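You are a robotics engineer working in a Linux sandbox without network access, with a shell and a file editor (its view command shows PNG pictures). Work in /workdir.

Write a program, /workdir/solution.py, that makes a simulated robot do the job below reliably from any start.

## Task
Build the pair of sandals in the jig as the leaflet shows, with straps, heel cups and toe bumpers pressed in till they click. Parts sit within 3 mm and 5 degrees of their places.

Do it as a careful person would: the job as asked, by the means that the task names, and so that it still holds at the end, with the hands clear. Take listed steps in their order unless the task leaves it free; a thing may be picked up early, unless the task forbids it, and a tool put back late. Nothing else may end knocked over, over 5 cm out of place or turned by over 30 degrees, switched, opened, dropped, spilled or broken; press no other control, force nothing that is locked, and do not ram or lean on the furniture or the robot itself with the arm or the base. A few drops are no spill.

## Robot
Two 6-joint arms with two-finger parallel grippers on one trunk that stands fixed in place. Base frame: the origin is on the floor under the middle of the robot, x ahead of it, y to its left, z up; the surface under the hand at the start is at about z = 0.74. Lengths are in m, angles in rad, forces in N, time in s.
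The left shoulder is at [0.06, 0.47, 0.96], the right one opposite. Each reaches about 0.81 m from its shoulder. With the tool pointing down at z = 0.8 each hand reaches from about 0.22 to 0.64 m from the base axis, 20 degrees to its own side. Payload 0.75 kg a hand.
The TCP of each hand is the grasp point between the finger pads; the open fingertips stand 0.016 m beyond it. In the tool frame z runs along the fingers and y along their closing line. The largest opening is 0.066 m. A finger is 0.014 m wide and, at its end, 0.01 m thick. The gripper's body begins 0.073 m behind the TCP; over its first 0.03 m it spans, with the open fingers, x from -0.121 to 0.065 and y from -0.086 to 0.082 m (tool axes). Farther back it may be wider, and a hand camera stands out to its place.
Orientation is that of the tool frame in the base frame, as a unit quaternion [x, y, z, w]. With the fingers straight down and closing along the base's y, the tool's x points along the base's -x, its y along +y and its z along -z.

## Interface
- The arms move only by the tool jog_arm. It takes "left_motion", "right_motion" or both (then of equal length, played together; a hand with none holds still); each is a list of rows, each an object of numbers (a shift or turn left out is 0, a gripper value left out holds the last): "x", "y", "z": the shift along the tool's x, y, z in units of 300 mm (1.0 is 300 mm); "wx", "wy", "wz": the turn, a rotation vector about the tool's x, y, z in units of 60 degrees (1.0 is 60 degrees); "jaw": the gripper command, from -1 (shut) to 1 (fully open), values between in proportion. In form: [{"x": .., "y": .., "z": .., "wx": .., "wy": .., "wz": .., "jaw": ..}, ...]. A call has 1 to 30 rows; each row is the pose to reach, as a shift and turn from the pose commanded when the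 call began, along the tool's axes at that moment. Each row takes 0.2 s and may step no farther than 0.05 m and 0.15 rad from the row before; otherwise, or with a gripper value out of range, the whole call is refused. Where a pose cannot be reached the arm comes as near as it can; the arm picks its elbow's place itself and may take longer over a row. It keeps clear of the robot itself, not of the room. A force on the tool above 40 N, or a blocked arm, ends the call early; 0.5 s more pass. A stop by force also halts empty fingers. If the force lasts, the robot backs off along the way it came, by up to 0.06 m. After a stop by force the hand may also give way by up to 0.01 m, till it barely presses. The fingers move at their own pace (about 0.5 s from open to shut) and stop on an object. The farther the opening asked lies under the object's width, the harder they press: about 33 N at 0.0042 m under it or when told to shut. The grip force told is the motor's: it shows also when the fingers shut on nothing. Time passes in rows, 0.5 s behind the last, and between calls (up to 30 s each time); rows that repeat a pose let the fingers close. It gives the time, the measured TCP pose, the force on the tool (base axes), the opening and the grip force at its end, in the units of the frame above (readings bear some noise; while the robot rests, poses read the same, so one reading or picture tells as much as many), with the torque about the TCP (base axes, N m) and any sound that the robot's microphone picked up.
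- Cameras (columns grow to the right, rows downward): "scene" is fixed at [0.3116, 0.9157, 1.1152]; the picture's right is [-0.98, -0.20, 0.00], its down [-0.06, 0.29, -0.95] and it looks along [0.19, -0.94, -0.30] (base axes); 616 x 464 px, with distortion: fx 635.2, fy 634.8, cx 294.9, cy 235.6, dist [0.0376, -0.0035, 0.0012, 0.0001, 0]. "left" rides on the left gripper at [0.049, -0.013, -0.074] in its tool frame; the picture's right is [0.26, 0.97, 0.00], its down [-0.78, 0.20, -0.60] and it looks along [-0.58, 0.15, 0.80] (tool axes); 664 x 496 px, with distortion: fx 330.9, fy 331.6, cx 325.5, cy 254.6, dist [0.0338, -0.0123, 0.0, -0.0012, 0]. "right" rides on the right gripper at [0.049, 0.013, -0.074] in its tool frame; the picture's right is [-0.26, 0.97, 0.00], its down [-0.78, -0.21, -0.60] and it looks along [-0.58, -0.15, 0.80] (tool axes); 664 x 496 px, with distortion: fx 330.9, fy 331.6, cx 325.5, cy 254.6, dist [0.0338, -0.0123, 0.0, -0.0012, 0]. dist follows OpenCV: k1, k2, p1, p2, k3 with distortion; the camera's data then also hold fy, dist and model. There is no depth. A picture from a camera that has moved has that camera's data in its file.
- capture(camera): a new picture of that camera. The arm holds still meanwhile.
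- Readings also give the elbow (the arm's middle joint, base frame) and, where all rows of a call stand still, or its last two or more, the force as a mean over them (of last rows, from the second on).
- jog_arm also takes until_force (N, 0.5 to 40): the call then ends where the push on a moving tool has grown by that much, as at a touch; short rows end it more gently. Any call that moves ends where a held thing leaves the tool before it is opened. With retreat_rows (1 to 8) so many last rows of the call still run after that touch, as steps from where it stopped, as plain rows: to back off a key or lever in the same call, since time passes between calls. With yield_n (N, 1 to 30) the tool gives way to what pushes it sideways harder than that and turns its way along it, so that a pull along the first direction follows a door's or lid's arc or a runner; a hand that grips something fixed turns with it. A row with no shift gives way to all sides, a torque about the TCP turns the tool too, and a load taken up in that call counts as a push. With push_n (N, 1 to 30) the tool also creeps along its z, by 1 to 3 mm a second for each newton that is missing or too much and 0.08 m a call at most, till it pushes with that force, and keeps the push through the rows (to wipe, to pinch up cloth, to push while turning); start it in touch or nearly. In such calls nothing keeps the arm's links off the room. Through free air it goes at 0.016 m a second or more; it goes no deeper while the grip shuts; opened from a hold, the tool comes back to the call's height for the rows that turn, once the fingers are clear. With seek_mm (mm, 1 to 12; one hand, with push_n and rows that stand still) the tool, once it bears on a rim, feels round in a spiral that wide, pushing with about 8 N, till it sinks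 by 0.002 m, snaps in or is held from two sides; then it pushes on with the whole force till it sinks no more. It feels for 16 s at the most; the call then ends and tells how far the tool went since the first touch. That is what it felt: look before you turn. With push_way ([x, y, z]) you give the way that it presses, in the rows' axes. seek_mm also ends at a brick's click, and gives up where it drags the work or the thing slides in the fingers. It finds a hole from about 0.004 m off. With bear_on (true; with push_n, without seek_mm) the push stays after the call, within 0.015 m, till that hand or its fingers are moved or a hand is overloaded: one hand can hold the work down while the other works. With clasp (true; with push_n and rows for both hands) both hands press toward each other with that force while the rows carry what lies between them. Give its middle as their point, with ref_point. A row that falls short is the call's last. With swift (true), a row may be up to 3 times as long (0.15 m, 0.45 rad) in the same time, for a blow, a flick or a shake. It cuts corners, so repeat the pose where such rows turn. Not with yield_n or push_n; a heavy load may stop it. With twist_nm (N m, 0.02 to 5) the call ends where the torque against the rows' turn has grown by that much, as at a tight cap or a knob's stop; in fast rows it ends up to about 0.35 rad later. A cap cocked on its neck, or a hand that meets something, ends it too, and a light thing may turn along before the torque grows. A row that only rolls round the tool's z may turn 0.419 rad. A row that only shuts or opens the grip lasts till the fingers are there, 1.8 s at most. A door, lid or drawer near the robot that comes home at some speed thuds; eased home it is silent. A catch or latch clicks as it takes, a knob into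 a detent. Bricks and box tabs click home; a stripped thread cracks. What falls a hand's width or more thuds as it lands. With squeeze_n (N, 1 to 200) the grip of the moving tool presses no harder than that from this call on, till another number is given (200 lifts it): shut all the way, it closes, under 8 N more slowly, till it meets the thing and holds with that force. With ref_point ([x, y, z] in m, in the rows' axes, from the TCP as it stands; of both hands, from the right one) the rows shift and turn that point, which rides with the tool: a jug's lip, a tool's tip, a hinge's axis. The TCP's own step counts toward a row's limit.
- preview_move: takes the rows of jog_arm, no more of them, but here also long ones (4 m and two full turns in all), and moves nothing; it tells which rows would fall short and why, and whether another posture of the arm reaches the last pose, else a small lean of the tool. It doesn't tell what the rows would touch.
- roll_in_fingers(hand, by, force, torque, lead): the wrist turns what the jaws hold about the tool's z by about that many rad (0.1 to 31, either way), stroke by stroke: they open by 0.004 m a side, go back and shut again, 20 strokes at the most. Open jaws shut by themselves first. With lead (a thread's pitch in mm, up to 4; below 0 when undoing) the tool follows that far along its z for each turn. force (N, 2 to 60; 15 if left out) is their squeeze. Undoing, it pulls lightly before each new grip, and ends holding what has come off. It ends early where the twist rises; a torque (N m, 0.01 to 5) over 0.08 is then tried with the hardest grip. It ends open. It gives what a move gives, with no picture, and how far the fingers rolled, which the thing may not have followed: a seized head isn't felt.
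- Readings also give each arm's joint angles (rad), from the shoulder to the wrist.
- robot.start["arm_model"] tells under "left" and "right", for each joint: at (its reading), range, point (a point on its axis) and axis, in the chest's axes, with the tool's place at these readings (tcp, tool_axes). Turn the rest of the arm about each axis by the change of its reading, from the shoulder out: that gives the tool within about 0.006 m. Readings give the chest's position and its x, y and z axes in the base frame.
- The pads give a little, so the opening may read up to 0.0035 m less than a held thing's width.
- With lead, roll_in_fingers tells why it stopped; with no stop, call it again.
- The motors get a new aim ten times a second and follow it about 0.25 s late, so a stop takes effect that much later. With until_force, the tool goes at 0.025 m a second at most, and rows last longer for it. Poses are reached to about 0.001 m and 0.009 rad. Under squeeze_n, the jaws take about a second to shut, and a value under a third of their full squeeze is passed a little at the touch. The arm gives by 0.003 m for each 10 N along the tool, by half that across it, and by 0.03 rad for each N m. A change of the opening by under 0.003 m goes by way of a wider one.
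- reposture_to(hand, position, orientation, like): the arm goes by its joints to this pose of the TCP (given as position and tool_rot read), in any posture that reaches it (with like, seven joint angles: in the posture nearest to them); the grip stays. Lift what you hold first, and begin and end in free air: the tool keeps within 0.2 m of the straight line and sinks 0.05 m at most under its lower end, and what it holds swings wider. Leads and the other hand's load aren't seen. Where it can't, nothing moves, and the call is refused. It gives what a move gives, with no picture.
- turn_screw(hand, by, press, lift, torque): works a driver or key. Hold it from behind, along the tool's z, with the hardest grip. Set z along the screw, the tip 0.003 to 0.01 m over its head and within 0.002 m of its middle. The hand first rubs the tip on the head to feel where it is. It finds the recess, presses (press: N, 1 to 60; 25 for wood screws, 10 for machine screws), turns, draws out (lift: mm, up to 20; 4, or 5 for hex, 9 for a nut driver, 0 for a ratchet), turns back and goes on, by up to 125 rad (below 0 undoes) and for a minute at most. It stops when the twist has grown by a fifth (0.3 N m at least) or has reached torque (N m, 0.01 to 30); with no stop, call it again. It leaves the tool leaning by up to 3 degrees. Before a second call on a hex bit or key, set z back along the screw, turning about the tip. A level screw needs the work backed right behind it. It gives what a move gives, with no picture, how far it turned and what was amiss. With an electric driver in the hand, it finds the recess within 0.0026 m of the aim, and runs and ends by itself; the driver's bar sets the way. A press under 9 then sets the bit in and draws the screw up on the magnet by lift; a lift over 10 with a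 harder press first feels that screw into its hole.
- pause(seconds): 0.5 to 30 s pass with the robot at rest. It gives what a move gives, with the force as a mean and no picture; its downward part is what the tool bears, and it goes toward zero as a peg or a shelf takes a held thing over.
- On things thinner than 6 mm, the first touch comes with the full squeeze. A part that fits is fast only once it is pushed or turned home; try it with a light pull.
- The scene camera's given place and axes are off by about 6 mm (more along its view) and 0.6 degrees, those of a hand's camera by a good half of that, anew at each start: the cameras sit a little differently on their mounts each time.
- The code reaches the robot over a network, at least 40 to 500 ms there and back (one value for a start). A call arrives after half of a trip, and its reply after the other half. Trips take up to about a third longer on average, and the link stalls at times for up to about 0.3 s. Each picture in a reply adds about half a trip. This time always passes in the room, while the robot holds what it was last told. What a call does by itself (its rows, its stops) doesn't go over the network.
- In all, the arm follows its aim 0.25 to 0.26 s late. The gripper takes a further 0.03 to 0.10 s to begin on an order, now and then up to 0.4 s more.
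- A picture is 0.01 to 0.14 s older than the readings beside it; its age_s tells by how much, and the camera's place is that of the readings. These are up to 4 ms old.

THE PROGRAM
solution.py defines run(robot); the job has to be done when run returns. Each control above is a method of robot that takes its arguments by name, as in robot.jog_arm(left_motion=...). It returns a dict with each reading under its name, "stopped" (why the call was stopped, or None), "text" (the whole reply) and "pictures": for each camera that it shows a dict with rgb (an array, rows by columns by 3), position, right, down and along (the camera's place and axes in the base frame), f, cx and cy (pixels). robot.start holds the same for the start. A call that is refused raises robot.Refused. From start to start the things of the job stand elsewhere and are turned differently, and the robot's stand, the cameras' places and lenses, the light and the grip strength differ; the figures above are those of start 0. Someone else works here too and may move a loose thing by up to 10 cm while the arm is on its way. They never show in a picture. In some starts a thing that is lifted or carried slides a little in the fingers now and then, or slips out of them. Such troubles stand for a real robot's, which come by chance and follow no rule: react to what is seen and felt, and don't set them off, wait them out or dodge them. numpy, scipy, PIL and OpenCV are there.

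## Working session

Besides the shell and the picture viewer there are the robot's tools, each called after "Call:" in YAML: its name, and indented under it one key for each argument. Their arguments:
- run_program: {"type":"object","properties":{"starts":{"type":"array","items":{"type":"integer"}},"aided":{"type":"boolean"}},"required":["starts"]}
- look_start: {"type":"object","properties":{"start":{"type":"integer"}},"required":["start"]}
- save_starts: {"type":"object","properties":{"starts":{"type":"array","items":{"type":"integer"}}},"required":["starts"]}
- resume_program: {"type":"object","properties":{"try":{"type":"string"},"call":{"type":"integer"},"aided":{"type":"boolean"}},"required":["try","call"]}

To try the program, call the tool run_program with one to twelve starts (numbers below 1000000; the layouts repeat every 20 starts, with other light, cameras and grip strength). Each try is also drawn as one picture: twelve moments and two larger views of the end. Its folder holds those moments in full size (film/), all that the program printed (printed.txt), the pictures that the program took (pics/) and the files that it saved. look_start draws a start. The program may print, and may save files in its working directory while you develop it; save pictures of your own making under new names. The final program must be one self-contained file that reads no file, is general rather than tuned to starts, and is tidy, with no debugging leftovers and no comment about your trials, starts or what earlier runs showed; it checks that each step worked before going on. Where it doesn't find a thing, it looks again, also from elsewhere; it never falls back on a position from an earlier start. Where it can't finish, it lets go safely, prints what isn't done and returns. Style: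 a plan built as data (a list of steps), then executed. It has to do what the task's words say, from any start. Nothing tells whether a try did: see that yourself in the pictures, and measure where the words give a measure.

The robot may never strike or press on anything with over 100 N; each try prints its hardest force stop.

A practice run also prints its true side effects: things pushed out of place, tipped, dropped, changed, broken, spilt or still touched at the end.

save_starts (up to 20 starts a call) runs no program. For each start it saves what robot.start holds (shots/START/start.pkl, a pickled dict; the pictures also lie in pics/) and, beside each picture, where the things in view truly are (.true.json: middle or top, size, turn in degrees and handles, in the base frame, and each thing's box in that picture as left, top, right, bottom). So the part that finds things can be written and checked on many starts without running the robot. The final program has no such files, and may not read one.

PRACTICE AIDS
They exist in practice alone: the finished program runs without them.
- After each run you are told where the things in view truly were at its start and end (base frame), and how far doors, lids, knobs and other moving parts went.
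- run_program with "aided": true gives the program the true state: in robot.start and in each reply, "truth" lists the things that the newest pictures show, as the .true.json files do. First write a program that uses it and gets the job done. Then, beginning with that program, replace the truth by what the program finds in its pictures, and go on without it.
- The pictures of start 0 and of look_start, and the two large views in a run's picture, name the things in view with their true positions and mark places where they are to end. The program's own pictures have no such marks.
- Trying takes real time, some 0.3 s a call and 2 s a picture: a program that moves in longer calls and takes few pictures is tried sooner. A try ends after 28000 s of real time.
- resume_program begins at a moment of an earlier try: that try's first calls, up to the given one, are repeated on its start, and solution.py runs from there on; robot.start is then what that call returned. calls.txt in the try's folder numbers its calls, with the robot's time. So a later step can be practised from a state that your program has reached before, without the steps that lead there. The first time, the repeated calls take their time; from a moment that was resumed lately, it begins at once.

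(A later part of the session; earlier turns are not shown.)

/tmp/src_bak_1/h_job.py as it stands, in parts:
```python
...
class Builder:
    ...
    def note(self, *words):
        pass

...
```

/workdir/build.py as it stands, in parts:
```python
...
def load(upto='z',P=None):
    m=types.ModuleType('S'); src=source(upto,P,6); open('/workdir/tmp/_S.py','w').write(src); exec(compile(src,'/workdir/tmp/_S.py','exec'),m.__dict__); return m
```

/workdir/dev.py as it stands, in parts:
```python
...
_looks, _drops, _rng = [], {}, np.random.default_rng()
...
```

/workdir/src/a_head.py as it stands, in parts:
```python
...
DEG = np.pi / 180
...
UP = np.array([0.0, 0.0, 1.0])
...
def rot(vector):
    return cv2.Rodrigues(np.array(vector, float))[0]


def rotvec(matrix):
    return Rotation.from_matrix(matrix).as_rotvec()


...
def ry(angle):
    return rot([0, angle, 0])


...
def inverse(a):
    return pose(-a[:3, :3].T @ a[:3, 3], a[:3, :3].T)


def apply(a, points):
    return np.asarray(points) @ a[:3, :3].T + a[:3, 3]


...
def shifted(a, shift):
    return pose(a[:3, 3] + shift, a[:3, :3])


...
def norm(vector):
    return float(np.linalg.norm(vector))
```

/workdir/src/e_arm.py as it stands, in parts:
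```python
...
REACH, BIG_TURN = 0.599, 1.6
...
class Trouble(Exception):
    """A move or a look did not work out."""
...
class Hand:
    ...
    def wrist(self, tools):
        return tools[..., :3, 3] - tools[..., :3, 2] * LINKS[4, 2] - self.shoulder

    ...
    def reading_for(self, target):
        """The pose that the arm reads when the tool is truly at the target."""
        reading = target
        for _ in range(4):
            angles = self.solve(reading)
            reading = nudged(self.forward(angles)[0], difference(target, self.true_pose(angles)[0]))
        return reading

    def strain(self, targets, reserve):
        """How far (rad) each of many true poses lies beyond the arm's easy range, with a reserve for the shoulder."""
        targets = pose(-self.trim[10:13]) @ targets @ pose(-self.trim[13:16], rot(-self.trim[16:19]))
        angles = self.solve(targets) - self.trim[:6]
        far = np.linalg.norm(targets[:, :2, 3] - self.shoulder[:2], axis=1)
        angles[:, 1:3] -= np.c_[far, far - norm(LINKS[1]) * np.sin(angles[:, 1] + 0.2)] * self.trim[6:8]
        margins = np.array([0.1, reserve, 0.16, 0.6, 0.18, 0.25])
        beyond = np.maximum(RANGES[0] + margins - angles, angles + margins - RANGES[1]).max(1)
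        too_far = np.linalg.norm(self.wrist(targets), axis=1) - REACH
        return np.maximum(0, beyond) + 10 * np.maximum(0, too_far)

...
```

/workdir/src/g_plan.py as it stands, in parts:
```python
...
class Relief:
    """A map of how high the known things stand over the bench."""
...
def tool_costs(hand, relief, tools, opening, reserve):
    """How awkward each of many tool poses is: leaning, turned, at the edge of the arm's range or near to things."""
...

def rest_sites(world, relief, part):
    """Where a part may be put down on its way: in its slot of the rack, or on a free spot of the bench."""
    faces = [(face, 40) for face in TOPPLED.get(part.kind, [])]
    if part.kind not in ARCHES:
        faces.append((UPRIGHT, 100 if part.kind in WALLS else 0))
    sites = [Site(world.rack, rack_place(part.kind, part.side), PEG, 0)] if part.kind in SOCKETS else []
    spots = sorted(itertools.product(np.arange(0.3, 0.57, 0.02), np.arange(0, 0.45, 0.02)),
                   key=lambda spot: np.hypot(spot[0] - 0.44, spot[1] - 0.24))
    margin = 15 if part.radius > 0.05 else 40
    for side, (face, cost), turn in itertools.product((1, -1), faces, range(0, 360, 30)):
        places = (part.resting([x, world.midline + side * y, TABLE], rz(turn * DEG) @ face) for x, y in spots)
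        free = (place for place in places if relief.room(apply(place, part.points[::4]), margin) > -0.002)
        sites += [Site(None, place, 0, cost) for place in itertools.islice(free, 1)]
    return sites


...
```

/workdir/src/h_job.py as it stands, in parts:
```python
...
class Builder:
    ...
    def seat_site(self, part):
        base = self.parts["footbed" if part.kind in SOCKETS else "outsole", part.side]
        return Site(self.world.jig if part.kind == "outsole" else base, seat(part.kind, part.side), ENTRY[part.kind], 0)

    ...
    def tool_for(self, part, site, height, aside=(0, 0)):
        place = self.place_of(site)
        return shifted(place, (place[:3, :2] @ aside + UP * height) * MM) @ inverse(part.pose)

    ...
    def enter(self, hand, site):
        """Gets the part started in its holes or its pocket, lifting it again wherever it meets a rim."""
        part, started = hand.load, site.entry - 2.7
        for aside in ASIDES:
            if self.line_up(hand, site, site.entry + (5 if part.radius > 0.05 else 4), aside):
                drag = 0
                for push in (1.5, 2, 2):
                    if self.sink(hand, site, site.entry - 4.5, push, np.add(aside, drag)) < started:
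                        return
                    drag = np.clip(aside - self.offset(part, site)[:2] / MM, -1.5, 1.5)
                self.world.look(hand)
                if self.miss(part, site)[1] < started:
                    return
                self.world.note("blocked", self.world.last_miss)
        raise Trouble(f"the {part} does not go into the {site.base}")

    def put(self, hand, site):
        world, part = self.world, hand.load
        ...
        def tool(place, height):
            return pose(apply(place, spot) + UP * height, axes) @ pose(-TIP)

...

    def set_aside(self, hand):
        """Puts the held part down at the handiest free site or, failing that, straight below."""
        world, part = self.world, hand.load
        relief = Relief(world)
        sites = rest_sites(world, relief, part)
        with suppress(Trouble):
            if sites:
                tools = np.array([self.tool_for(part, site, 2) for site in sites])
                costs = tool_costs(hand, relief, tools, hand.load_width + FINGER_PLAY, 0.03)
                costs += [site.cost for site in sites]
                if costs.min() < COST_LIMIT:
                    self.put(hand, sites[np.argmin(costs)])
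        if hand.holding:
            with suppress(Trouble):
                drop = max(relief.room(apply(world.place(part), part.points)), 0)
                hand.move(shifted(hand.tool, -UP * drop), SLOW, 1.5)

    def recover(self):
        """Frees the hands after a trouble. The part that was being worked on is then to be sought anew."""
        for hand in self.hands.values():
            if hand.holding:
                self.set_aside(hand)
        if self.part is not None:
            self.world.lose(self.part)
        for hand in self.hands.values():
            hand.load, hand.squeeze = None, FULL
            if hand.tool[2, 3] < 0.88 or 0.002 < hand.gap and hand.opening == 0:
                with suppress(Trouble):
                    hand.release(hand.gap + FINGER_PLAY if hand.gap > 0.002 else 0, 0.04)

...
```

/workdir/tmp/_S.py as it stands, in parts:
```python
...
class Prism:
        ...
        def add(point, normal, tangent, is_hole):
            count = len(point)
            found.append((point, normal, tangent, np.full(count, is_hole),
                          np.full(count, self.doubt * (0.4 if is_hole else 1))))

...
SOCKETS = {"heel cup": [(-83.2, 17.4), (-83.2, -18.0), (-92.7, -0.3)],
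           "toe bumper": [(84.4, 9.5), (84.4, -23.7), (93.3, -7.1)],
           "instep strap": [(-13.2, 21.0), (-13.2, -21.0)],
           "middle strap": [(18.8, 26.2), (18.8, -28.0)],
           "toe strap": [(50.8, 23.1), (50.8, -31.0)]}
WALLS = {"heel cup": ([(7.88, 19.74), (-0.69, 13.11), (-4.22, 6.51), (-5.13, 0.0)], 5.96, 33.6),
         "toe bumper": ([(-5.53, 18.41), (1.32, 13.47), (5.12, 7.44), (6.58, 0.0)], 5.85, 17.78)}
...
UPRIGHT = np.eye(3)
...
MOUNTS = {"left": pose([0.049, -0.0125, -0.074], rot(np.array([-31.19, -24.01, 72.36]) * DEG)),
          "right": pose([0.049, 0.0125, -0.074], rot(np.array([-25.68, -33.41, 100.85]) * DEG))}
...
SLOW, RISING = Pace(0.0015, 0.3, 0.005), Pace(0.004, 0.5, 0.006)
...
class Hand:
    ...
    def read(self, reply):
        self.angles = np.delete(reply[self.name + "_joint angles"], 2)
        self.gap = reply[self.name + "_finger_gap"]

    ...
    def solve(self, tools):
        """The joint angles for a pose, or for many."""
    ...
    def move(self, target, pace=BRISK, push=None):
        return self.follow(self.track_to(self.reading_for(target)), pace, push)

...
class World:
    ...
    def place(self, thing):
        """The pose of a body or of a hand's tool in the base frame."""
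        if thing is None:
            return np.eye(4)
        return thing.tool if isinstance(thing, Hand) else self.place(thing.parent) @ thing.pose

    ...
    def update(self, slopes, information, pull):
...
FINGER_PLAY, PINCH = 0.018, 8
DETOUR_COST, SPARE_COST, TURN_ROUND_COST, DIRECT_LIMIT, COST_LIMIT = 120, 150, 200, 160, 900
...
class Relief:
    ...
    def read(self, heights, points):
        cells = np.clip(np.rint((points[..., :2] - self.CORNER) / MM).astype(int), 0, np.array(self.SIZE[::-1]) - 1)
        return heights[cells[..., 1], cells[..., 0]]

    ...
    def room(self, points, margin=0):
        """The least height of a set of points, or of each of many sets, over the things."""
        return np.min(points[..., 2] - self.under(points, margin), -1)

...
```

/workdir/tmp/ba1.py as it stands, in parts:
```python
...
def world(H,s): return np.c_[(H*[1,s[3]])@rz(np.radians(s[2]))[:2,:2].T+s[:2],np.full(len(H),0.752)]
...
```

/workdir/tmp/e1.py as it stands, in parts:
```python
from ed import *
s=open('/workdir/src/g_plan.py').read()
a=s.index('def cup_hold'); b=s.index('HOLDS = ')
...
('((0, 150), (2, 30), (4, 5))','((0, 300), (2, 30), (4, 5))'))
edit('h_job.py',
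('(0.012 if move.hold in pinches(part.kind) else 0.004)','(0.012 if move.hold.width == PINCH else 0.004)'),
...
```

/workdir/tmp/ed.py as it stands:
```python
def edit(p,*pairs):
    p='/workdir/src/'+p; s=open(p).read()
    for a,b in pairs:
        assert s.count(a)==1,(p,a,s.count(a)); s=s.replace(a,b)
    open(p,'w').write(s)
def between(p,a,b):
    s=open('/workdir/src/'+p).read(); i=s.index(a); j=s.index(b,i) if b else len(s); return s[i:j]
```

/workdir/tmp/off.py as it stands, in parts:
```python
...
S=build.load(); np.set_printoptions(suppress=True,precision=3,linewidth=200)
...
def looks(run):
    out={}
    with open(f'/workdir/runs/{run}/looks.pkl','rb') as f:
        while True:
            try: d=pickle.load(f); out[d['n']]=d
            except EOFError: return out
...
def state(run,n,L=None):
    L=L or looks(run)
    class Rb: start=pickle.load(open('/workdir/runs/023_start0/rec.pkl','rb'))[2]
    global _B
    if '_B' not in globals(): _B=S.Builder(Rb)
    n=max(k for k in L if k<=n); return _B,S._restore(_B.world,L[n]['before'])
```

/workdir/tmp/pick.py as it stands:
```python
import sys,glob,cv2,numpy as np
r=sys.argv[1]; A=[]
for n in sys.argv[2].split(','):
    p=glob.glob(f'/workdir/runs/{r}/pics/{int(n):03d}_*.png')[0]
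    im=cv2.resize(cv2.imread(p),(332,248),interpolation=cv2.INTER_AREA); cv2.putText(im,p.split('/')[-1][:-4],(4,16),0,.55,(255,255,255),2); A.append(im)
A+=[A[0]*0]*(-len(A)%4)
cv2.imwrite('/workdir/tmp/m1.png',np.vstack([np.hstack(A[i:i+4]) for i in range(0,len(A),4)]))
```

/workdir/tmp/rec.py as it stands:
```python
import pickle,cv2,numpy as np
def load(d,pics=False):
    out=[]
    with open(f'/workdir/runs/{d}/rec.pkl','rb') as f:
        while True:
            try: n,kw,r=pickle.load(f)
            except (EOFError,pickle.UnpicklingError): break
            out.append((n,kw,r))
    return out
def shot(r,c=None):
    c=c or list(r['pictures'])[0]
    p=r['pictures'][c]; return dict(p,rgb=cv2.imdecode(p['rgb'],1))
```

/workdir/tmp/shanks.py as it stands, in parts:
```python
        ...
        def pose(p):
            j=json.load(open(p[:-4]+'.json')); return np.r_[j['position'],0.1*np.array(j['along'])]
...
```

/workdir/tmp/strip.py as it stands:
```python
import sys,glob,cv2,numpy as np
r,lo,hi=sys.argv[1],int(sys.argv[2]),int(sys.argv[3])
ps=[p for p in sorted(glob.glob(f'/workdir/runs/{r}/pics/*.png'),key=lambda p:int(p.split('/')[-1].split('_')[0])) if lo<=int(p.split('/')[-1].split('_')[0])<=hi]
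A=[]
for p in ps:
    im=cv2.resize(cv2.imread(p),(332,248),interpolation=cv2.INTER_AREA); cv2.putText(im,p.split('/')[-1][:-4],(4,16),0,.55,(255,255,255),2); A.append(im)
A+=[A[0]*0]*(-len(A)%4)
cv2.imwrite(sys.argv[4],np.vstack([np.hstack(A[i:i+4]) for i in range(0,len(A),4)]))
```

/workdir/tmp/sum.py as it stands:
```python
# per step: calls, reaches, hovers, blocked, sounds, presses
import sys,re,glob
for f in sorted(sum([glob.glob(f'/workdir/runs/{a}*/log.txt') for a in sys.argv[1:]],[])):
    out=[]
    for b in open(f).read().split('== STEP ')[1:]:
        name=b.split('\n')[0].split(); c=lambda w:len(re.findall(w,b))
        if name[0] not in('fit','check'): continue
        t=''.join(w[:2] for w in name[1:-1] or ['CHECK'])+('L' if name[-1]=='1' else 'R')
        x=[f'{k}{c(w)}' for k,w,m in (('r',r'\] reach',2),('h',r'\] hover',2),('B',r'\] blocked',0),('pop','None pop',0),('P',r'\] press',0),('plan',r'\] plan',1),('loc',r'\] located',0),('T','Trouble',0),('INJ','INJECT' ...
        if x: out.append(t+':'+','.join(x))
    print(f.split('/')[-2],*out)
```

Call:
run_program:
  starts: [115,120]
  aided: true

```text
start 115: the program ran to its end; ended at 1025 s after 492 calls; force stops 0; side effects: none; picture: runs/032_start115/film.png
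truly, at the start (base frame, m): left outsole middle [0.481, 0.135, 0.746], turned -7.0 degrees; left footbed middle [0.501, 0.25, 0.746], turned 0.0 degrees; heel cushion middle [0.349, 0.36, 0.75], turned -21.0 degrees; ball cushion middle [0.429, 0.375, 0.75], turned 10.0 degrees; shank middle [0.566, 0.378, 0.747], turned 30.0 degrees; right outsole middle [0.492, -0.249, 0.746], turned 6.0 degrees; right footbed middle [0.501, -0.368, 0.746], turned 1.0 degrees; heel cushion middle [0.361, -0.403, 0.75], turned 30.0 degrees; ball cushion middle [0.444, -0.471, 0.75], turned -4.0 degrees; shank middle [0.531, -0.442, 0.747], turned -29.0 degrees; heel cup middle [0.64, -0.007, 0.77], turned 0.0 degrees; toe bumper middle [0.64, 0.076, 0.762], turned 0.0 degrees; instep strap middle [0.64, 0.159, 0.777], turned 0.0 degrees; middle strap middle [0.64, 0.242, 0.772], turned 0.0 degrees; toe strap middle [0.64, 0.325, 0.768], turned 0.0 degrees; heel cup middle [0.64, -0.093, 0.77], turned 0.0 degrees
truly, at the end (base frame, m): left outsole middle [0.465, 0.01, 0.751], turned 0.0 degrees; left footbed middle [0.464, 0.01, 0.763], turned 0.0 degrees; heel cushion middle [0.4, 0.012, 0.76], turned -23.0 degrees; ball cushion middle [0.501, 0.01, 0.76], turned 1.0 degrees; right outsole middle [0.464, -0.11, 0.751], turned 0.0 degrees; right footbed middle [0.464, -0.111, 0.763], turned 0.0 degrees; heel cushion middle [0.399, -0.112, 0.76], turned 25.0 degrees; ball cushion middle [0.5, -0.11, 0.76], turned -1.0 degrees; heel cup middle [0.378, 0.012, 0.777], turned 1.0 degrees; toe bumper middle [0.551, 0.006, 0.769], turned 1.0 degrees; instep strap middle [0.451, 0.012, 0.784], turned 1.0 degrees; middle strap middle [0.483, 0.012, 0.779], turned 1.0 degrees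; toe strap middle [0.515, 0.009, 0.774], turned 1.0 degrees; heel cup middle [0.378, -0.112, 0.777], turned 0.0 degrees; toe bumper middle [0.551, -0.106, 0.769], turned 0.0 degrees; instep strap middle [0.451, -0.113, 0.784], turned -1.0 degrees
Both sandals are built.
calls 492 pics 125 real 1023 cpu 150

start 120: the program ran to its end; ended at 1042 s after 474 calls; force stops 0; side effects: none; picture: runs/032_start120/film.png
truly, at the start (base frame, m): left outsole middle [0.487, 0.14, 0.746], turned -4.0 degrees; left footbed middle [0.445, 0.25, 0.746], turned -10.0 degrees; heel cushion middle [0.517, 0.38, 0.75], turned 15.0 degrees; ball cushion middle [0.579, 0.366, 0.75], turned 7.0 degrees; shank middle [0.464, 0.372, 0.747], turned -29.0 degrees; right outsole middle [0.482, -0.233, 0.746], turned -4.0 degrees; right footbed middle [0.48, -0.358, 0.746], turned 10.0 degrees; heel cushion middle [0.343, -0.425, 0.75], turned 29.0 degrees; ball cushion middle [0.455, -0.483, 0.75], turned 1.0 degrees; shank middle [0.467, -0.441, 0.747], turned 24.0 degrees; heel cup middle [0.64, -0.007, 0.77], turned 0.0 degrees; toe bumper middle [0.64, 0.076, 0.762], turned 0.0 degrees; instep strap middle [0.64, 0.159, 0.777], turned 0.0 degrees; middle strap middle [0.64, 0.242, 0.772], turned 0.0 degrees; toe strap middle [0.64, 0.325, 0.768], turned 0.0 degrees; heel cup middle [0.64, -0.093, 0.77], turned 0.0 degrees
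truly, at the end (base frame, m): left outsole middle [0.464, 0.01, 0.751], turned 0.0 degrees; left footbed middle [0.464, 0.01, 0.763], turned 1.0 degrees; heel cushion middle [0.4, 0.012, 0.76], turned 16.0 degrees; ball cushion middle [0.501, 0.01, 0.76], turned 1.0 degrees; right outsole middle [0.464, -0.11, 0.751], turned 0.0 degrees; right footbed middle [0.464, -0.111, 0.763], turned 0.0 degrees; heel cushion middle [0.399, -0.113, 0.76], turned 23.0 degrees; ball cushion middle [0.5, -0.111, 0.76], turned -1.0 degrees; heel cup middle [0.378, 0.012, 0.777], turned 1.0 degrees; toe bumper middle [0.551, 0.006, 0.769], turned 1.0 degrees; instep strap middle [0.451, 0.013, 0.784], turned 1.0 degrees; middle strap middle [0.483, 0.012, 0.779], turned 1.0 degrees; toe strap middle [0.515, 0.009, 0.774], turned 1.0 degrees; heel cup middle [0.378, -0.112, 0.777], turned 0.0 degrees; toe bumper middle [0.551, -0.106, 0.769], turned 0.0 degrees; instep strap middle [0.451, -0.113, 0.784], turned -1.0 degrees
Trouble: the right hand did not get to the left heel cup. Both sandals are built.
calls 474 pics 127 real 1037 cpu 160
```

```bash
cd /workdir && cp tmp/final_031.py solution.py && python tmp/sum.py 032
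```

```text
032_start115 shR:h3,B1 hecuR:r3 hecuL:B1 mistL:r3 tostR:r3 instR:r3
032_start120 bacuR:h3,B1 hecuL:r4,plan2,loc1,T1 tobuR:pop1,P1
```

```bash
cd /workdir/tmp && cat > q2.py <<'E'
from off import *
import glob,json
B,T=state('029_start70',100)
def show(run,ns):
    for n in ns:
        p=glob.glob(f'/workdir/runs/{run}/pics/{n:03d}_*.json')[0]; j=json.load(open(p)); h=T['left' if 'left' in p else 'right']
        cam=S.pose(j['position'],np.array([j['right'],j['down'],j['along']]).T); tool=cam@S.inverse(S.MOUNTS[h.name])
        print(n,h.name,tool[:3,3],'tilt',round(np.arctan2(-tool[2,0],-tool[2,2])/S.DEG,1),'q',h.solve(tool))
show('031_start120',[445,449,456,462,468,475,481,487,531,599,606,610,621,634])
print(S.RANGES)
E
OMP_NUM_THREADS=1 python q2.py; awk '$1>=556 && $1<=575' ../runs/031_start120/calls.txt | tr '\n' ';'; ls ../runs/031_start120/film; ls ../runs/031_start115/pics/*.png | head -75 | sed 's/.*\///;s/.png//' | tr '\n' ' '
```

```text
445 left [0.638 0.152 0.847] tilt 24.3 q [ 0.566  1.041  0.632 -0.238  1.11   0.681]
449 left [0.634 0.153 0.791] tilt 24.5 q [ 0.57   1.084  0.738 -0.268  0.967  0.725]
456 left [0.44  0.001 0.865] tilt 23.9 q [ 1.     0.827  0.984 -0.378  1.108  1.178]
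462 left [0.442 0.011 0.83 ] tilt -0.8 q [0.868 1.103 0.507 0.026 1.52  0.919]
468 left [0.442 0.012 0.831] tilt 0.7 q [ 0.878  1.105  0.5   -0.01   1.529  0.932]
475 left [0.444 0.013 0.83 ] tilt 1.2 q [ 0.879  1.108  0.5   -0.018  1.522  0.934]
481 left [0.443 0.012 0.83 ] tilt 1.3 q [ 0.881  1.095  0.523 -0.019  1.51   0.935]
487 left [0.442 0.012 0.83 ] tilt 2.0 q [ 0.885  1.078  0.557 -0.028  1.487  0.943]
531 left [0.444 0.009 0.83 ] tilt 3.2 q [ 0.894  1.105  0.503 -0.052  1.509  0.951]
599 left [0.446 0.007 0.83 ] tilt 5.0 q [ 0.903  1.107  0.5   -0.083  1.499  0.965]
606 left [0.445 0.007 0.831] tilt 5.1 q [ 0.905  1.107  0.5   -0.086  1.501  0.964]
610 left [0.412 0.01  0.905] tilt 11.9 q [ 0.973  0.779  0.895 -0.166  1.338  1.007]
621 left [0.464 0.166 0.756] tilt 34.6 q [ 0.791  1.204  0.678 -0.382  1.735  2.591]
634 left [0.429 0.001 0.811] tilt -54.5 q [ 1.149  0.864  1.361 -1.257  0.867 -1.141]
[[-3.04  -1.8    0.5   -3.04   0.02  -3.04 ]
 [ 3.04   1.219  3.09   3.04   2.19   3.04 ]]
556 1198.9 s capture;557 1201.8 s jog_arm;558 1204.0 s jog_arm;559 1206.4 s jog_arm;560 1206.6 s capture;561 1211.3 s jog_arm;562 1211.5 s capture;563 1214.5 s jog_arm;564 1217.3 s jog_arm;565 1217.5 s capture;566 1219.9 s jog_arm;567 1221.6 s jog_arm;568 1223.6 s jog_arm;569 1225.6 s jog_arm;570 1227.6 s jog_arm;571 1232.0 s jog_arm;572 1236.7 s jog_arm;573 1241.5 s jog_arm;574 1241.8 s capture;575 1245.6 s jog_arm;00_0s.png
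01_45s.png
02_104s.png
03_159s.png
04_230s.png
05_360s.png
06_498s.png
07_765s.png
08_899s.png
09_1056s.png
10_1303s.png
11_1505s.png
000_left 000_right 000_scene 002_left 004_right 005_left 008_left 011_left 013_right 016_right 019_left 022_left 029_left 032_left 035_left 037_left 041_left 045_left 051_left 058_left 062_right 065_right 069_right 074_right 079_right 082_right 090_right 094_right 098_right 102_right 106_left 110_left 114_left 116_left 120_left 124_left 130_left 135_left 139_left 144_left 150_left 154_left 157_left 160_left 163_left 167_left 173_left 177_left 180_left 183_left 190_left 194_left 200_left 204_right 208_right 211_right 216_right 220_right 223_right 228_right 231_right 234_right 239_right 242_left 244_left 246_left 249_left 253_left 257_left 261_left 264_left 269_left 272_left 277_left 281_left 
```

```bash
cd /workdir && python tmp/pick.py 031_start115 106,110,114,116,120,124,135,144,150,154,157,160,163,167,173,177 && cd tmp && sed -i "s/^show(.*/show('031_start115',[106,110,114,116,120,124,130,135,139,144,150,154,157,160,163,167,173,177])/" q2.py && OMP_NUM_THREADS=1 python q2.py | head -18
```

```text
106 left [0.565 0.38  0.79 ] tilt 11.4 q [ 0.237  0.692  1.468 -0.208  0.867  0.891]
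110 left [0.569 0.376 0.765] tilt 11.6 q [ 0.241  0.752  1.453 -0.21   0.814  0.919]
114 left [0.453 0.01  0.795] tilt 12.1 q [ 0.925  1.056  0.735 -0.197  1.254  1.009]
116 left [0.451 0.011 0.785] tilt 11.6 q [ 0.923  1.058  0.762 -0.185  1.223  1.003]
120 left [0.444 0.01  0.789] tilt 17.8 q [ 0.93   0.879  1.133 -0.217  0.844  1.049]
124 left [0.444 0.012 0.785] tilt 17.5 q [ 0.923  0.874  1.158 -0.207  0.814  1.049]
130 left [0.443 0.011 0.789] tilt 20.1 q [ 0.94   0.859  1.181 -0.275  0.796  1.106]
135 left [0.443 0.011 0.791] tilt 21.4 q [ 0.944  0.847  1.206 -0.299  0.766  1.127]
139 left [0.44  0.011 0.79 ] tilt 21.2 q [ 0.949  0.847  1.207 -0.303  0.774  1.13 ]
144 left [0.441 0.01  0.784] tilt 21.8 q [ 0.95   0.857  1.213 -0.318  0.748  1.141]
150 left [0.442 0.009 0.794] tilt 18.6 q [ 0.95   0.897  1.076 -0.272  0.929  1.104]
154 left [0.443 0.011 0.804] tilt 16.6 q [ 0.941  0.899  1.03  -0.234  1.001  1.077]
157 left [0.352 0.358 0.797] tilt 10.4 q [ 0.391  0.183  2.38  -0.101  0.402  0.224]
160 left [0.349 0.356 0.765] tilt 10.2 q [ 0.405  0.29   2.392 -0.152  0.288  0.285]
163 left [0.402 0.009 0.801] tilt 11.6 q [ 0.989  0.875  1.069 -0.183  1.076  0.819]
167 left [0.401 0.01  0.787] tilt 11.6 q [ 0.987  0.888  1.096 -0.182  1.033  0.829]
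173 left [0.402 0.01  0.797] tilt 11.5 q [ 0.985  0.877  1.08  -0.179  1.061  0.812]
177 left [0.428 0.371 0.79 ] tilt 22.8 q [ 0.371  0.318  2.251 -0.747  0.31   1.219]
```

View /workdir/tmp/m1.png

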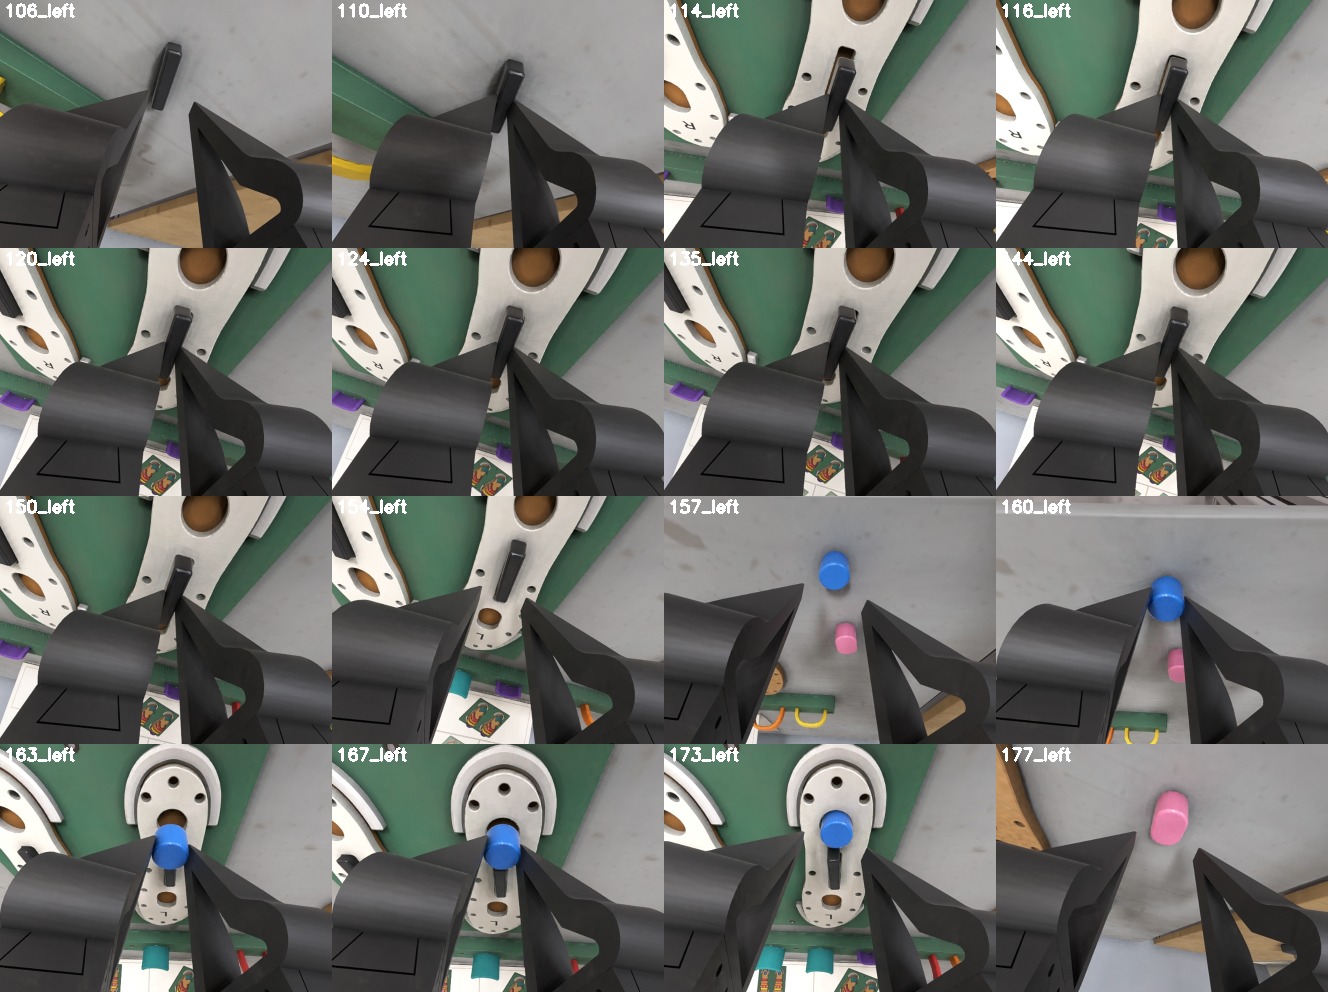

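```bash
cd /workdir && python tmp/strip.py 031_start115 240 335 tmp/m1.png
```

```text
(no output)
```

View /workdir/tmp/m1.png

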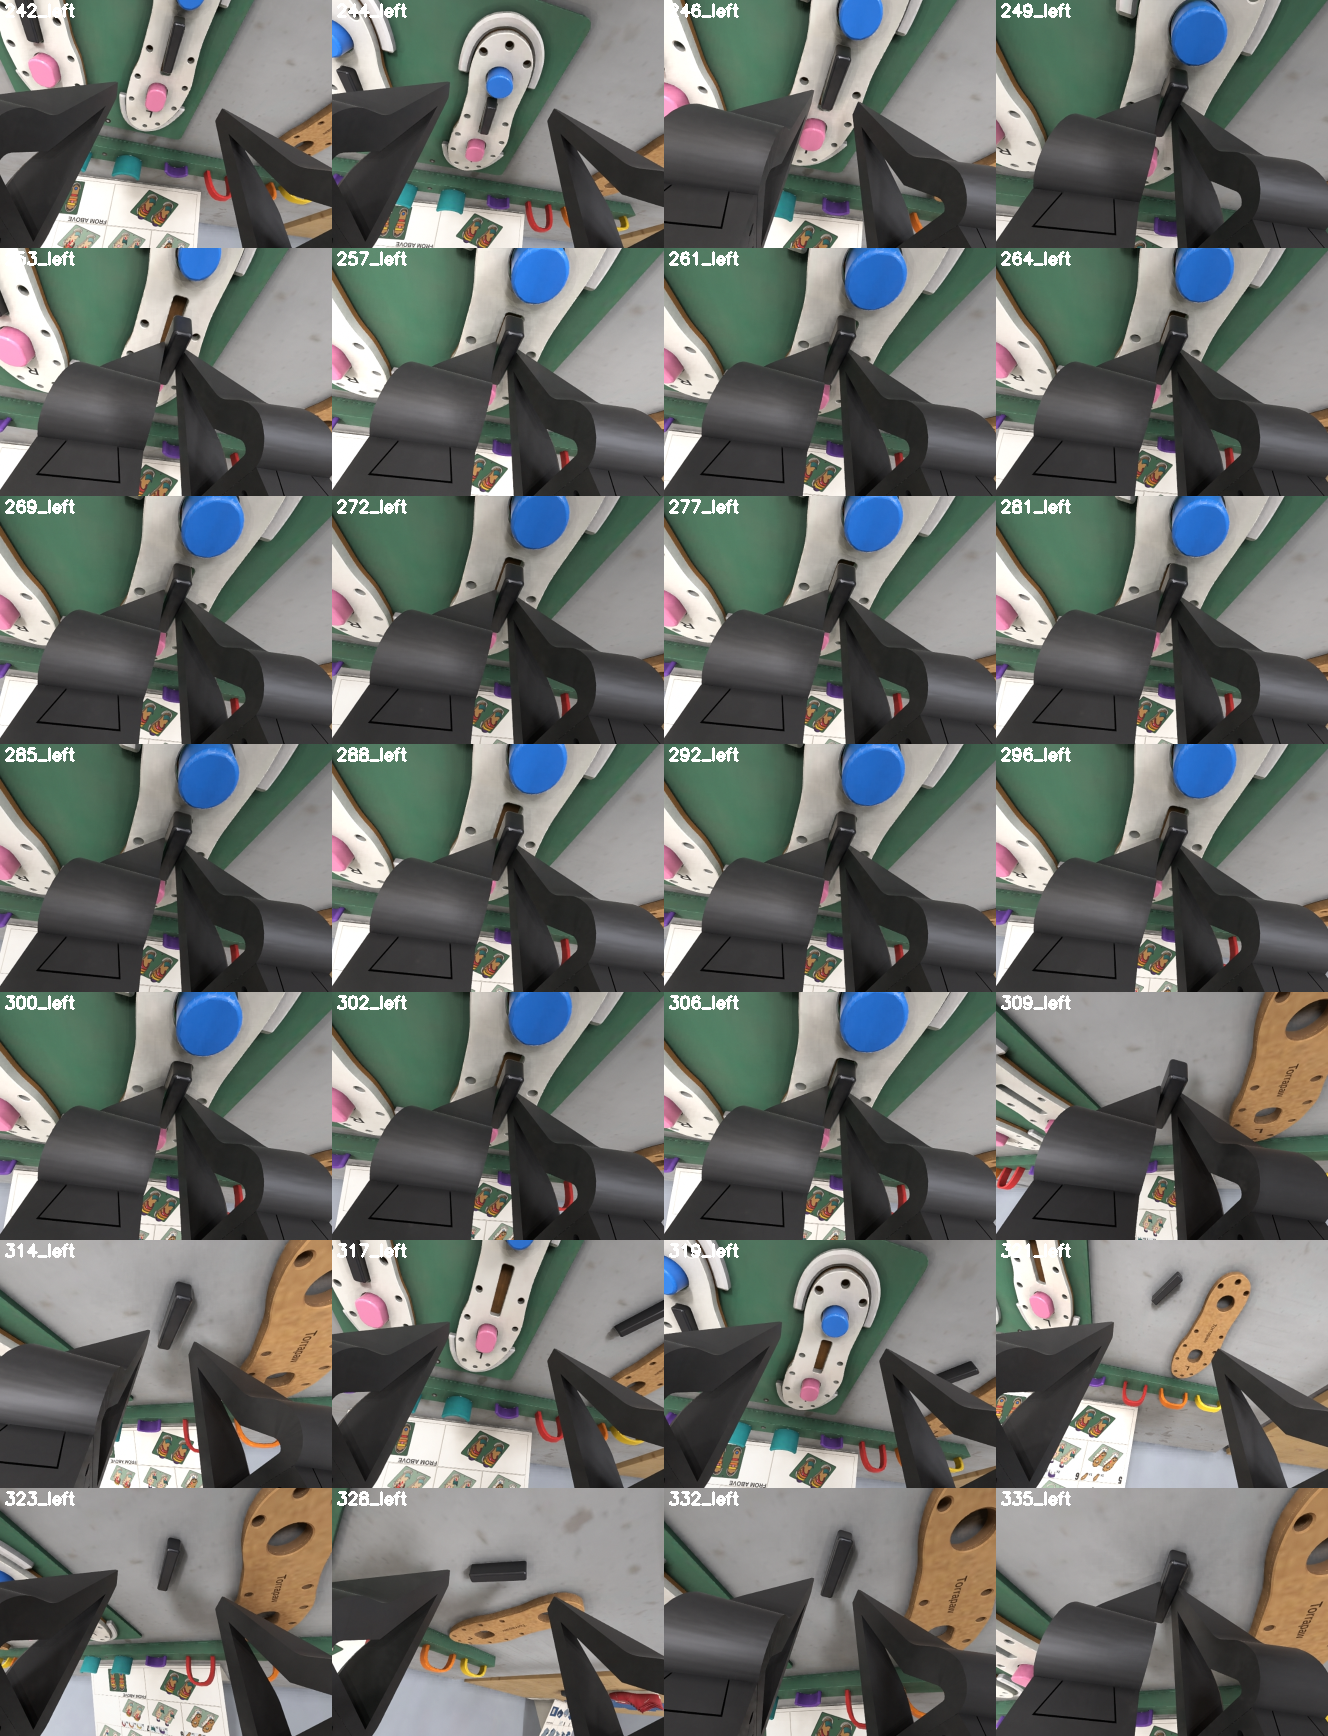

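```bash
cd /workdir && python - <<'E'
import glob,re
n=0
for f in sorted(glob.glob('runs/02[3-9]_*/log.txt')+glob.glob('runs/032_*/log.txt')):
    run=0
    for l in open(f):
        if '] hover' in l: run+=1
        else:
            if run>4: print(f.split('/')[1],run,l[:70].strip())
            if run: n+=1
            run=0
print(n)
E
sed -n '80,140p' dev.py
```

```text
025_start33 12 Trouble: the left heel cup does not go into the rack.
025_start33 12 [329] sink 13.03 1.5 [-1.3 -0.2 31.5  0.8 -1.   0.1] 0
025_start33 12 Trouble: the left heel cup does not go into the rack.
025_start35 12 [217] sink 13.03 1.5 [ 0.2  3.7 32.8  1.2 -1.1 -0. ] 0
028_start44 9 [463] sink 13.03 1.5 [-1.6 -0.2 14.7 -0.1 -0.2 -0. ] 5
1096
            _send(self, rows + [rows[-1]] * 5, [0] * len(rows) + [min(OPEN, self.gap + 0.012)] * 3)
            self.load, rows, openings = load, [self.command] * 3, ()
    return _send(self, rows, openings)


def _init2(self, robot):
    _init(self, robot)
    if _RESUME:
        import base64, zlib
        first, st = _pk.loads(zlib.decompress(base64.b64decode(_RESUME)))
        _restore(self.world, st)
        del PLAN[:first]


_init = Builder.__init__
World.look, Builder.do, Hand.send, Builder.__init__ = _look2, _do2, _send2, _init2


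def run(robot):
    np.set_printoptions(suppress=True, linewidth=200)
    cv2.setNumThreads(1)
    t = _tm.time()
    out, rec = _sys.stdout, _Rec(robot)
    _looks[:] = [open("looks.pkl", "wb")]
    _drops.clear()
    for kinds, count in _INJECT:
        for name in _rng.choice([s + k for k in kinds for s in ("left ", "right ")], count, replace=False):
            _drops[str(name)] = _rng.integers(1, 5) if name.split(" ", 1)[1] in SOCKETS else _rng.integers(0, 3)
    _sys.stdout = open("log.txt", "w")
    try:
        _run(rec)
    except BaseException:
        _tb.print_exc(file=_sys.stdout)
        print("CRASH", _tb.format_exc()[-300:], file=out)
    _sys.stdout.close()
    _sys.stdout = out
    print(*[l.strip()[:60] for l in open("log.txt") if l.startswith(("Trouble", "Not done", "Both"))][-6:])
    print("calls", rec.n, "pics", rec.pics, "real", round(_tm.time() - t), "cpu", round(_tm.process_time()))
```

```bash
cd /workdir && rm -rf tmp/src_031 && cp -r src tmp/src_031 && cd tmp && python - <<'E'
from ed import edit
edit('g_plan.py',
("""def rest_sites(world, relief, part):
""","""def rest_sites(world, relief, part, leans=np.zeros((1, 3))):
"""),
("""        faces.append((UPRIGHT, 100 if part.kind in WALLS else 0))
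""","""        faces.append((UPRIGHT, 100 if part.kind in WALLS else 0))
    faces = [(face @ rot(lean), cost + 400 * norm(lean)) for face, cost in faces for lean in leans]
"""))
edit('e_arm.py',
("""    def strain(self, targets, reserve):
""","""    def reaches(self, target):
        return norm(self.wrist(self.reading_for(target))) < REACH

    def strain(self, targets, reserve):
"""))
edit('h_job.py',
("""                self.world.note("blocked", self.world.last_miss)
""","""                self.world.note("blocked", self.world.last_miss)
            elif not hand.reaches(self.tool_for(part, site, site.entry)):
                raise Trouble(f"the arm does not reach the {site.base} with the {part} as it sits in the fingers")
"""),
('''        """Puts the held part down at the handiest free site or, failing that, straight below."""
''','''        """Puts the held part down at the handiest free site, leaning if need be, or failing that straight below."""
'''),
("""        sites = rest_sites(world, relief, part)
        with suppress(Trouble):
""","""        sites = rest_sites(world, relief, part, np.outer(np.arange(-60, 61, 20) * DEG, part.pose[1, :3]))
        with suppress(Trouble):
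"""),
("""                costs += [site.cost for site in sites]
""","""                costs += [site.cost for site in sites]
                world.note("aside", str(part), len(sites), round(float(min(costs.min(), 9999))), sites[np.argmin(costs)].base, np.round(rotvec(sites[np.argmin(costs)].pose[:3, :3]) / DEG))
"""))
E
cat > q3.py <<'E'
from off import *
import time
L=looks('029_start70')
seen=set()
for n in sorted(L):
    d=L[n]; ld=d['before']['hands'][d['hand']]['load']
    if d['caller']=='put' and ld and ld not in seen and ld.startswith('left'):
        seen.add(ld); out=[]
        for piv in (0,-25,25):
            B,T=state('029_start70',n,L); h=T[d['hand']]; part=h.load; W=B.world
            part.pose=S.pose(S.PAD)@S.pose(axes=S.ry(piv*S.DEG))@S.pose(-S.PAD)@part.pose
            t=time.time(); rel=S.Relief(W)
            sites=S.rest_sites(W,rel,part,np.outer(np.arange(-60,61,20)*S.DEG,part.pose[1,:3]))
            tools=np.array([B.tool_for(part,s,2) for s in sites]); c=S.tool_costs(h,rel,tools,h.load_width+S.FINGER_PLAY,.03)+[s.cost for s in sites]
            k=np.argmin(c); s=sites[k]; tt=B.tool_for(part,B.seat_site(part),17)
            out.append(f"piv{piv}: seat tilt {np.arctan2(-tt[2,0],-tt[2,2])/S.DEG:.0f} reach {int(h.reaches(tt))} -> {s.base} cost {c[k]:.0f} lean {np.degrees(np.arccos(s.pose[2,2].clip(-1,1))):.0f} {time.time()-t:.1f}s")
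        print(ld,'|',' | '.join(out))
E
OMP_NUM_THREADS=1 python q3.py
```

```text
left outsole | piv0: seat tilt 10 reach 1 -> None cost 1 lean 0 1.4s | piv-25: seat tilt -15 reach 0 -> None cost 28 lean 0 1.3s | piv25: seat tilt 35 reach 1 -> None cost 13 lean 0 1.3s
left shank | piv0: seat tilt 10 reach 1 -> None cost 0 lean 0 0.4s | piv-25: seat tilt -15 reach 0 -> None cost 28 lean 0 0.4s | piv25: seat tilt 35 reach 1 -> None cost 13 lean 0 0.4s
left heel cushion | piv0: seat tilt 10 reach 1 -> None cost 0 lean 0 0.3s | piv-25: seat tilt -15 reach 0 -> None cost 28 lean 0 0.2s | piv25: seat tilt 35 reach 1 -> None cost 12 lean 0 0.2s
left ball cushion | piv0: seat tilt 21 reach 1 -> None cost 6 lean 0 0.2s | piv-25: seat tilt -4 reach 0 -> None cost 23 lean 0 0.2s | piv25: seat tilt 46 reach 1 -> None cost 18 lean 0 0.2s
left footbed | piv0: seat tilt 10 reach 1 -> None cost 0 lean 0 0.1s | piv-25: seat tilt -15 reach 0 -> None cost 28 lean 0 0.1s | piv25: seat tilt 35 reach 1 -> None cost 13 lean 0 0.1s
left heel cup | piv0: seat tilt 58 reach 1 -> rack cost 64 lean 0 0.2s | piv-25: seat tilt 33 reach 1 -> None cost 114 lean 0 0.2s | piv25: seat tilt 83 reach 1 -> None cost 273 lean 20 0.2s
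left toe bumper | piv0: seat tilt 40 reach 1 -> rack cost 15 lean 0 0.2s | piv-25: seat tilt 15 reach 0 -> None cost 103 lean 0 0.2s | piv25: seat tilt 65 reach 1 -> rack cost 33 lean 0 0.2s
left toe strap | piv0: seat tilt 48 reach 1 -> None cost 211 lean 70 0.1s | piv-25: seat tilt 23 reach 1 -> rack cost 342 lean 0 0.1s | piv25: seat tilt 73 reach 1 -> None cost 69 lean 90 0.1s
left middle strap | piv0: seat tilt 14 reach 1 -> rack cost 338 lean 0 0.1s | piv-25: seat tilt -11 reach 0 -> None cost 500 lean 30 0.1s | piv25: seat tilt 39 reach 1 -> None cost 216 lean 70 0.1s
left instep strap | piv0: seat tilt 22 reach 1 -> rack cost 7 lean 0 0.1s | piv-25: seat tilt -3 reach 0 -> None cost 497 lean 30 0.1s | piv25: seat tilt 47 reach 1 -> rack cost 19 lean 0 0.1s
```

```bash
cd /workdir/tmp && python - <<'E'
from ed import edit
s=open('../src/h_job.py').read()
a=s.index('    def set_aside(self, hand):'); b=s.index('    def recover(self):')
new='''    def handiest_site(self, hand, bases):
        """The free site at which the held part is put down most easily, on the bench also leaning."""
        part, relief = hand.load, Relief(self.world)
        leans = np.outer(np.arange(-60, 61, 20) * DEG, part.pose[1, :3])
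        sites = [site for site in rest_sites(self.world, relief, part, leans) if site.base in bases]
        tools = np.reshape([self.tool_for(part, site, 2) for site in sites], (-1, 4, 4))
        costs = tool_costs(hand, relief, tools, hand.load_width + FINGER_PLAY, 0.03) + [site.cost for site in sites]
        if not np.any(costs < COST_LIMIT):
            raise Trouble(f"there is no room for the {part}")
        self.world.note("aside", str(part), len(sites), round(float(costs.min())), str(sites[np.argmin(costs)].base), np.round(rotvec(sites[np.argmin(costs)].pose[:3, :3]) / DEG))
        return sites[np.argmin(costs)]

    def set_aside(self, hand):
        """Puts the held part back in the rack or on the bench or, failing that, lowers it where it is."""
        world, part = self.world, hand.load
        for bases in ([world.rack, None], [None]):
            if hand.holding:
                with suppress(Trouble):
                    self.put(hand, self.handiest_site(hand, bases))
        if hand.holding:
            with suppress(Trouble):
                drop = max(Relief(world).room(apply(world.place(part), part.points)), 0)
                hand.move(shifted(hand.tool, -UP * drop), SLOW, 1.5)

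'''
open('../src/h_job.py','w').write(s[:a]+new+s[b:])
E
cd .. && cat > tmp/inj_pivot.py <<'E'


_draw, _dragged = Builder.draw, {}


def _draw2(self, hand, height):
    name = str(hand.load)
    if not _dragged:
        _dragged.update({n: 1 for n in ["left instep strap", *map(str, _rng.choice([s + k for k in SOCKETS for s in ("left ", "right ")], 3, replace=False))]})
    if _dragged.get(name) and not hand.load.askew:
        _dragged[name] = 0
        print("   !! INJECT drag", name)
        return _draw(self, hand, height - 0.013)
    return _draw(self, hand, height)


Builder.draw = _draw2
E
python mk.py exp tmp/inj_pivot.py && cd tmp && python - <<'E'
from off import *
B,T=state('029_start70',223); h=T['right']
print(B.handiest_site(h,[None]).cost)
try: B.handiest_site(h,[B.world.rack])
except S.Trouble as e: print('T',e)
E
```

```text
2037 lines
aside right footbed 168 0 None [ 0.  0. 30.]
0.0
T there is no room for the right footbed
```

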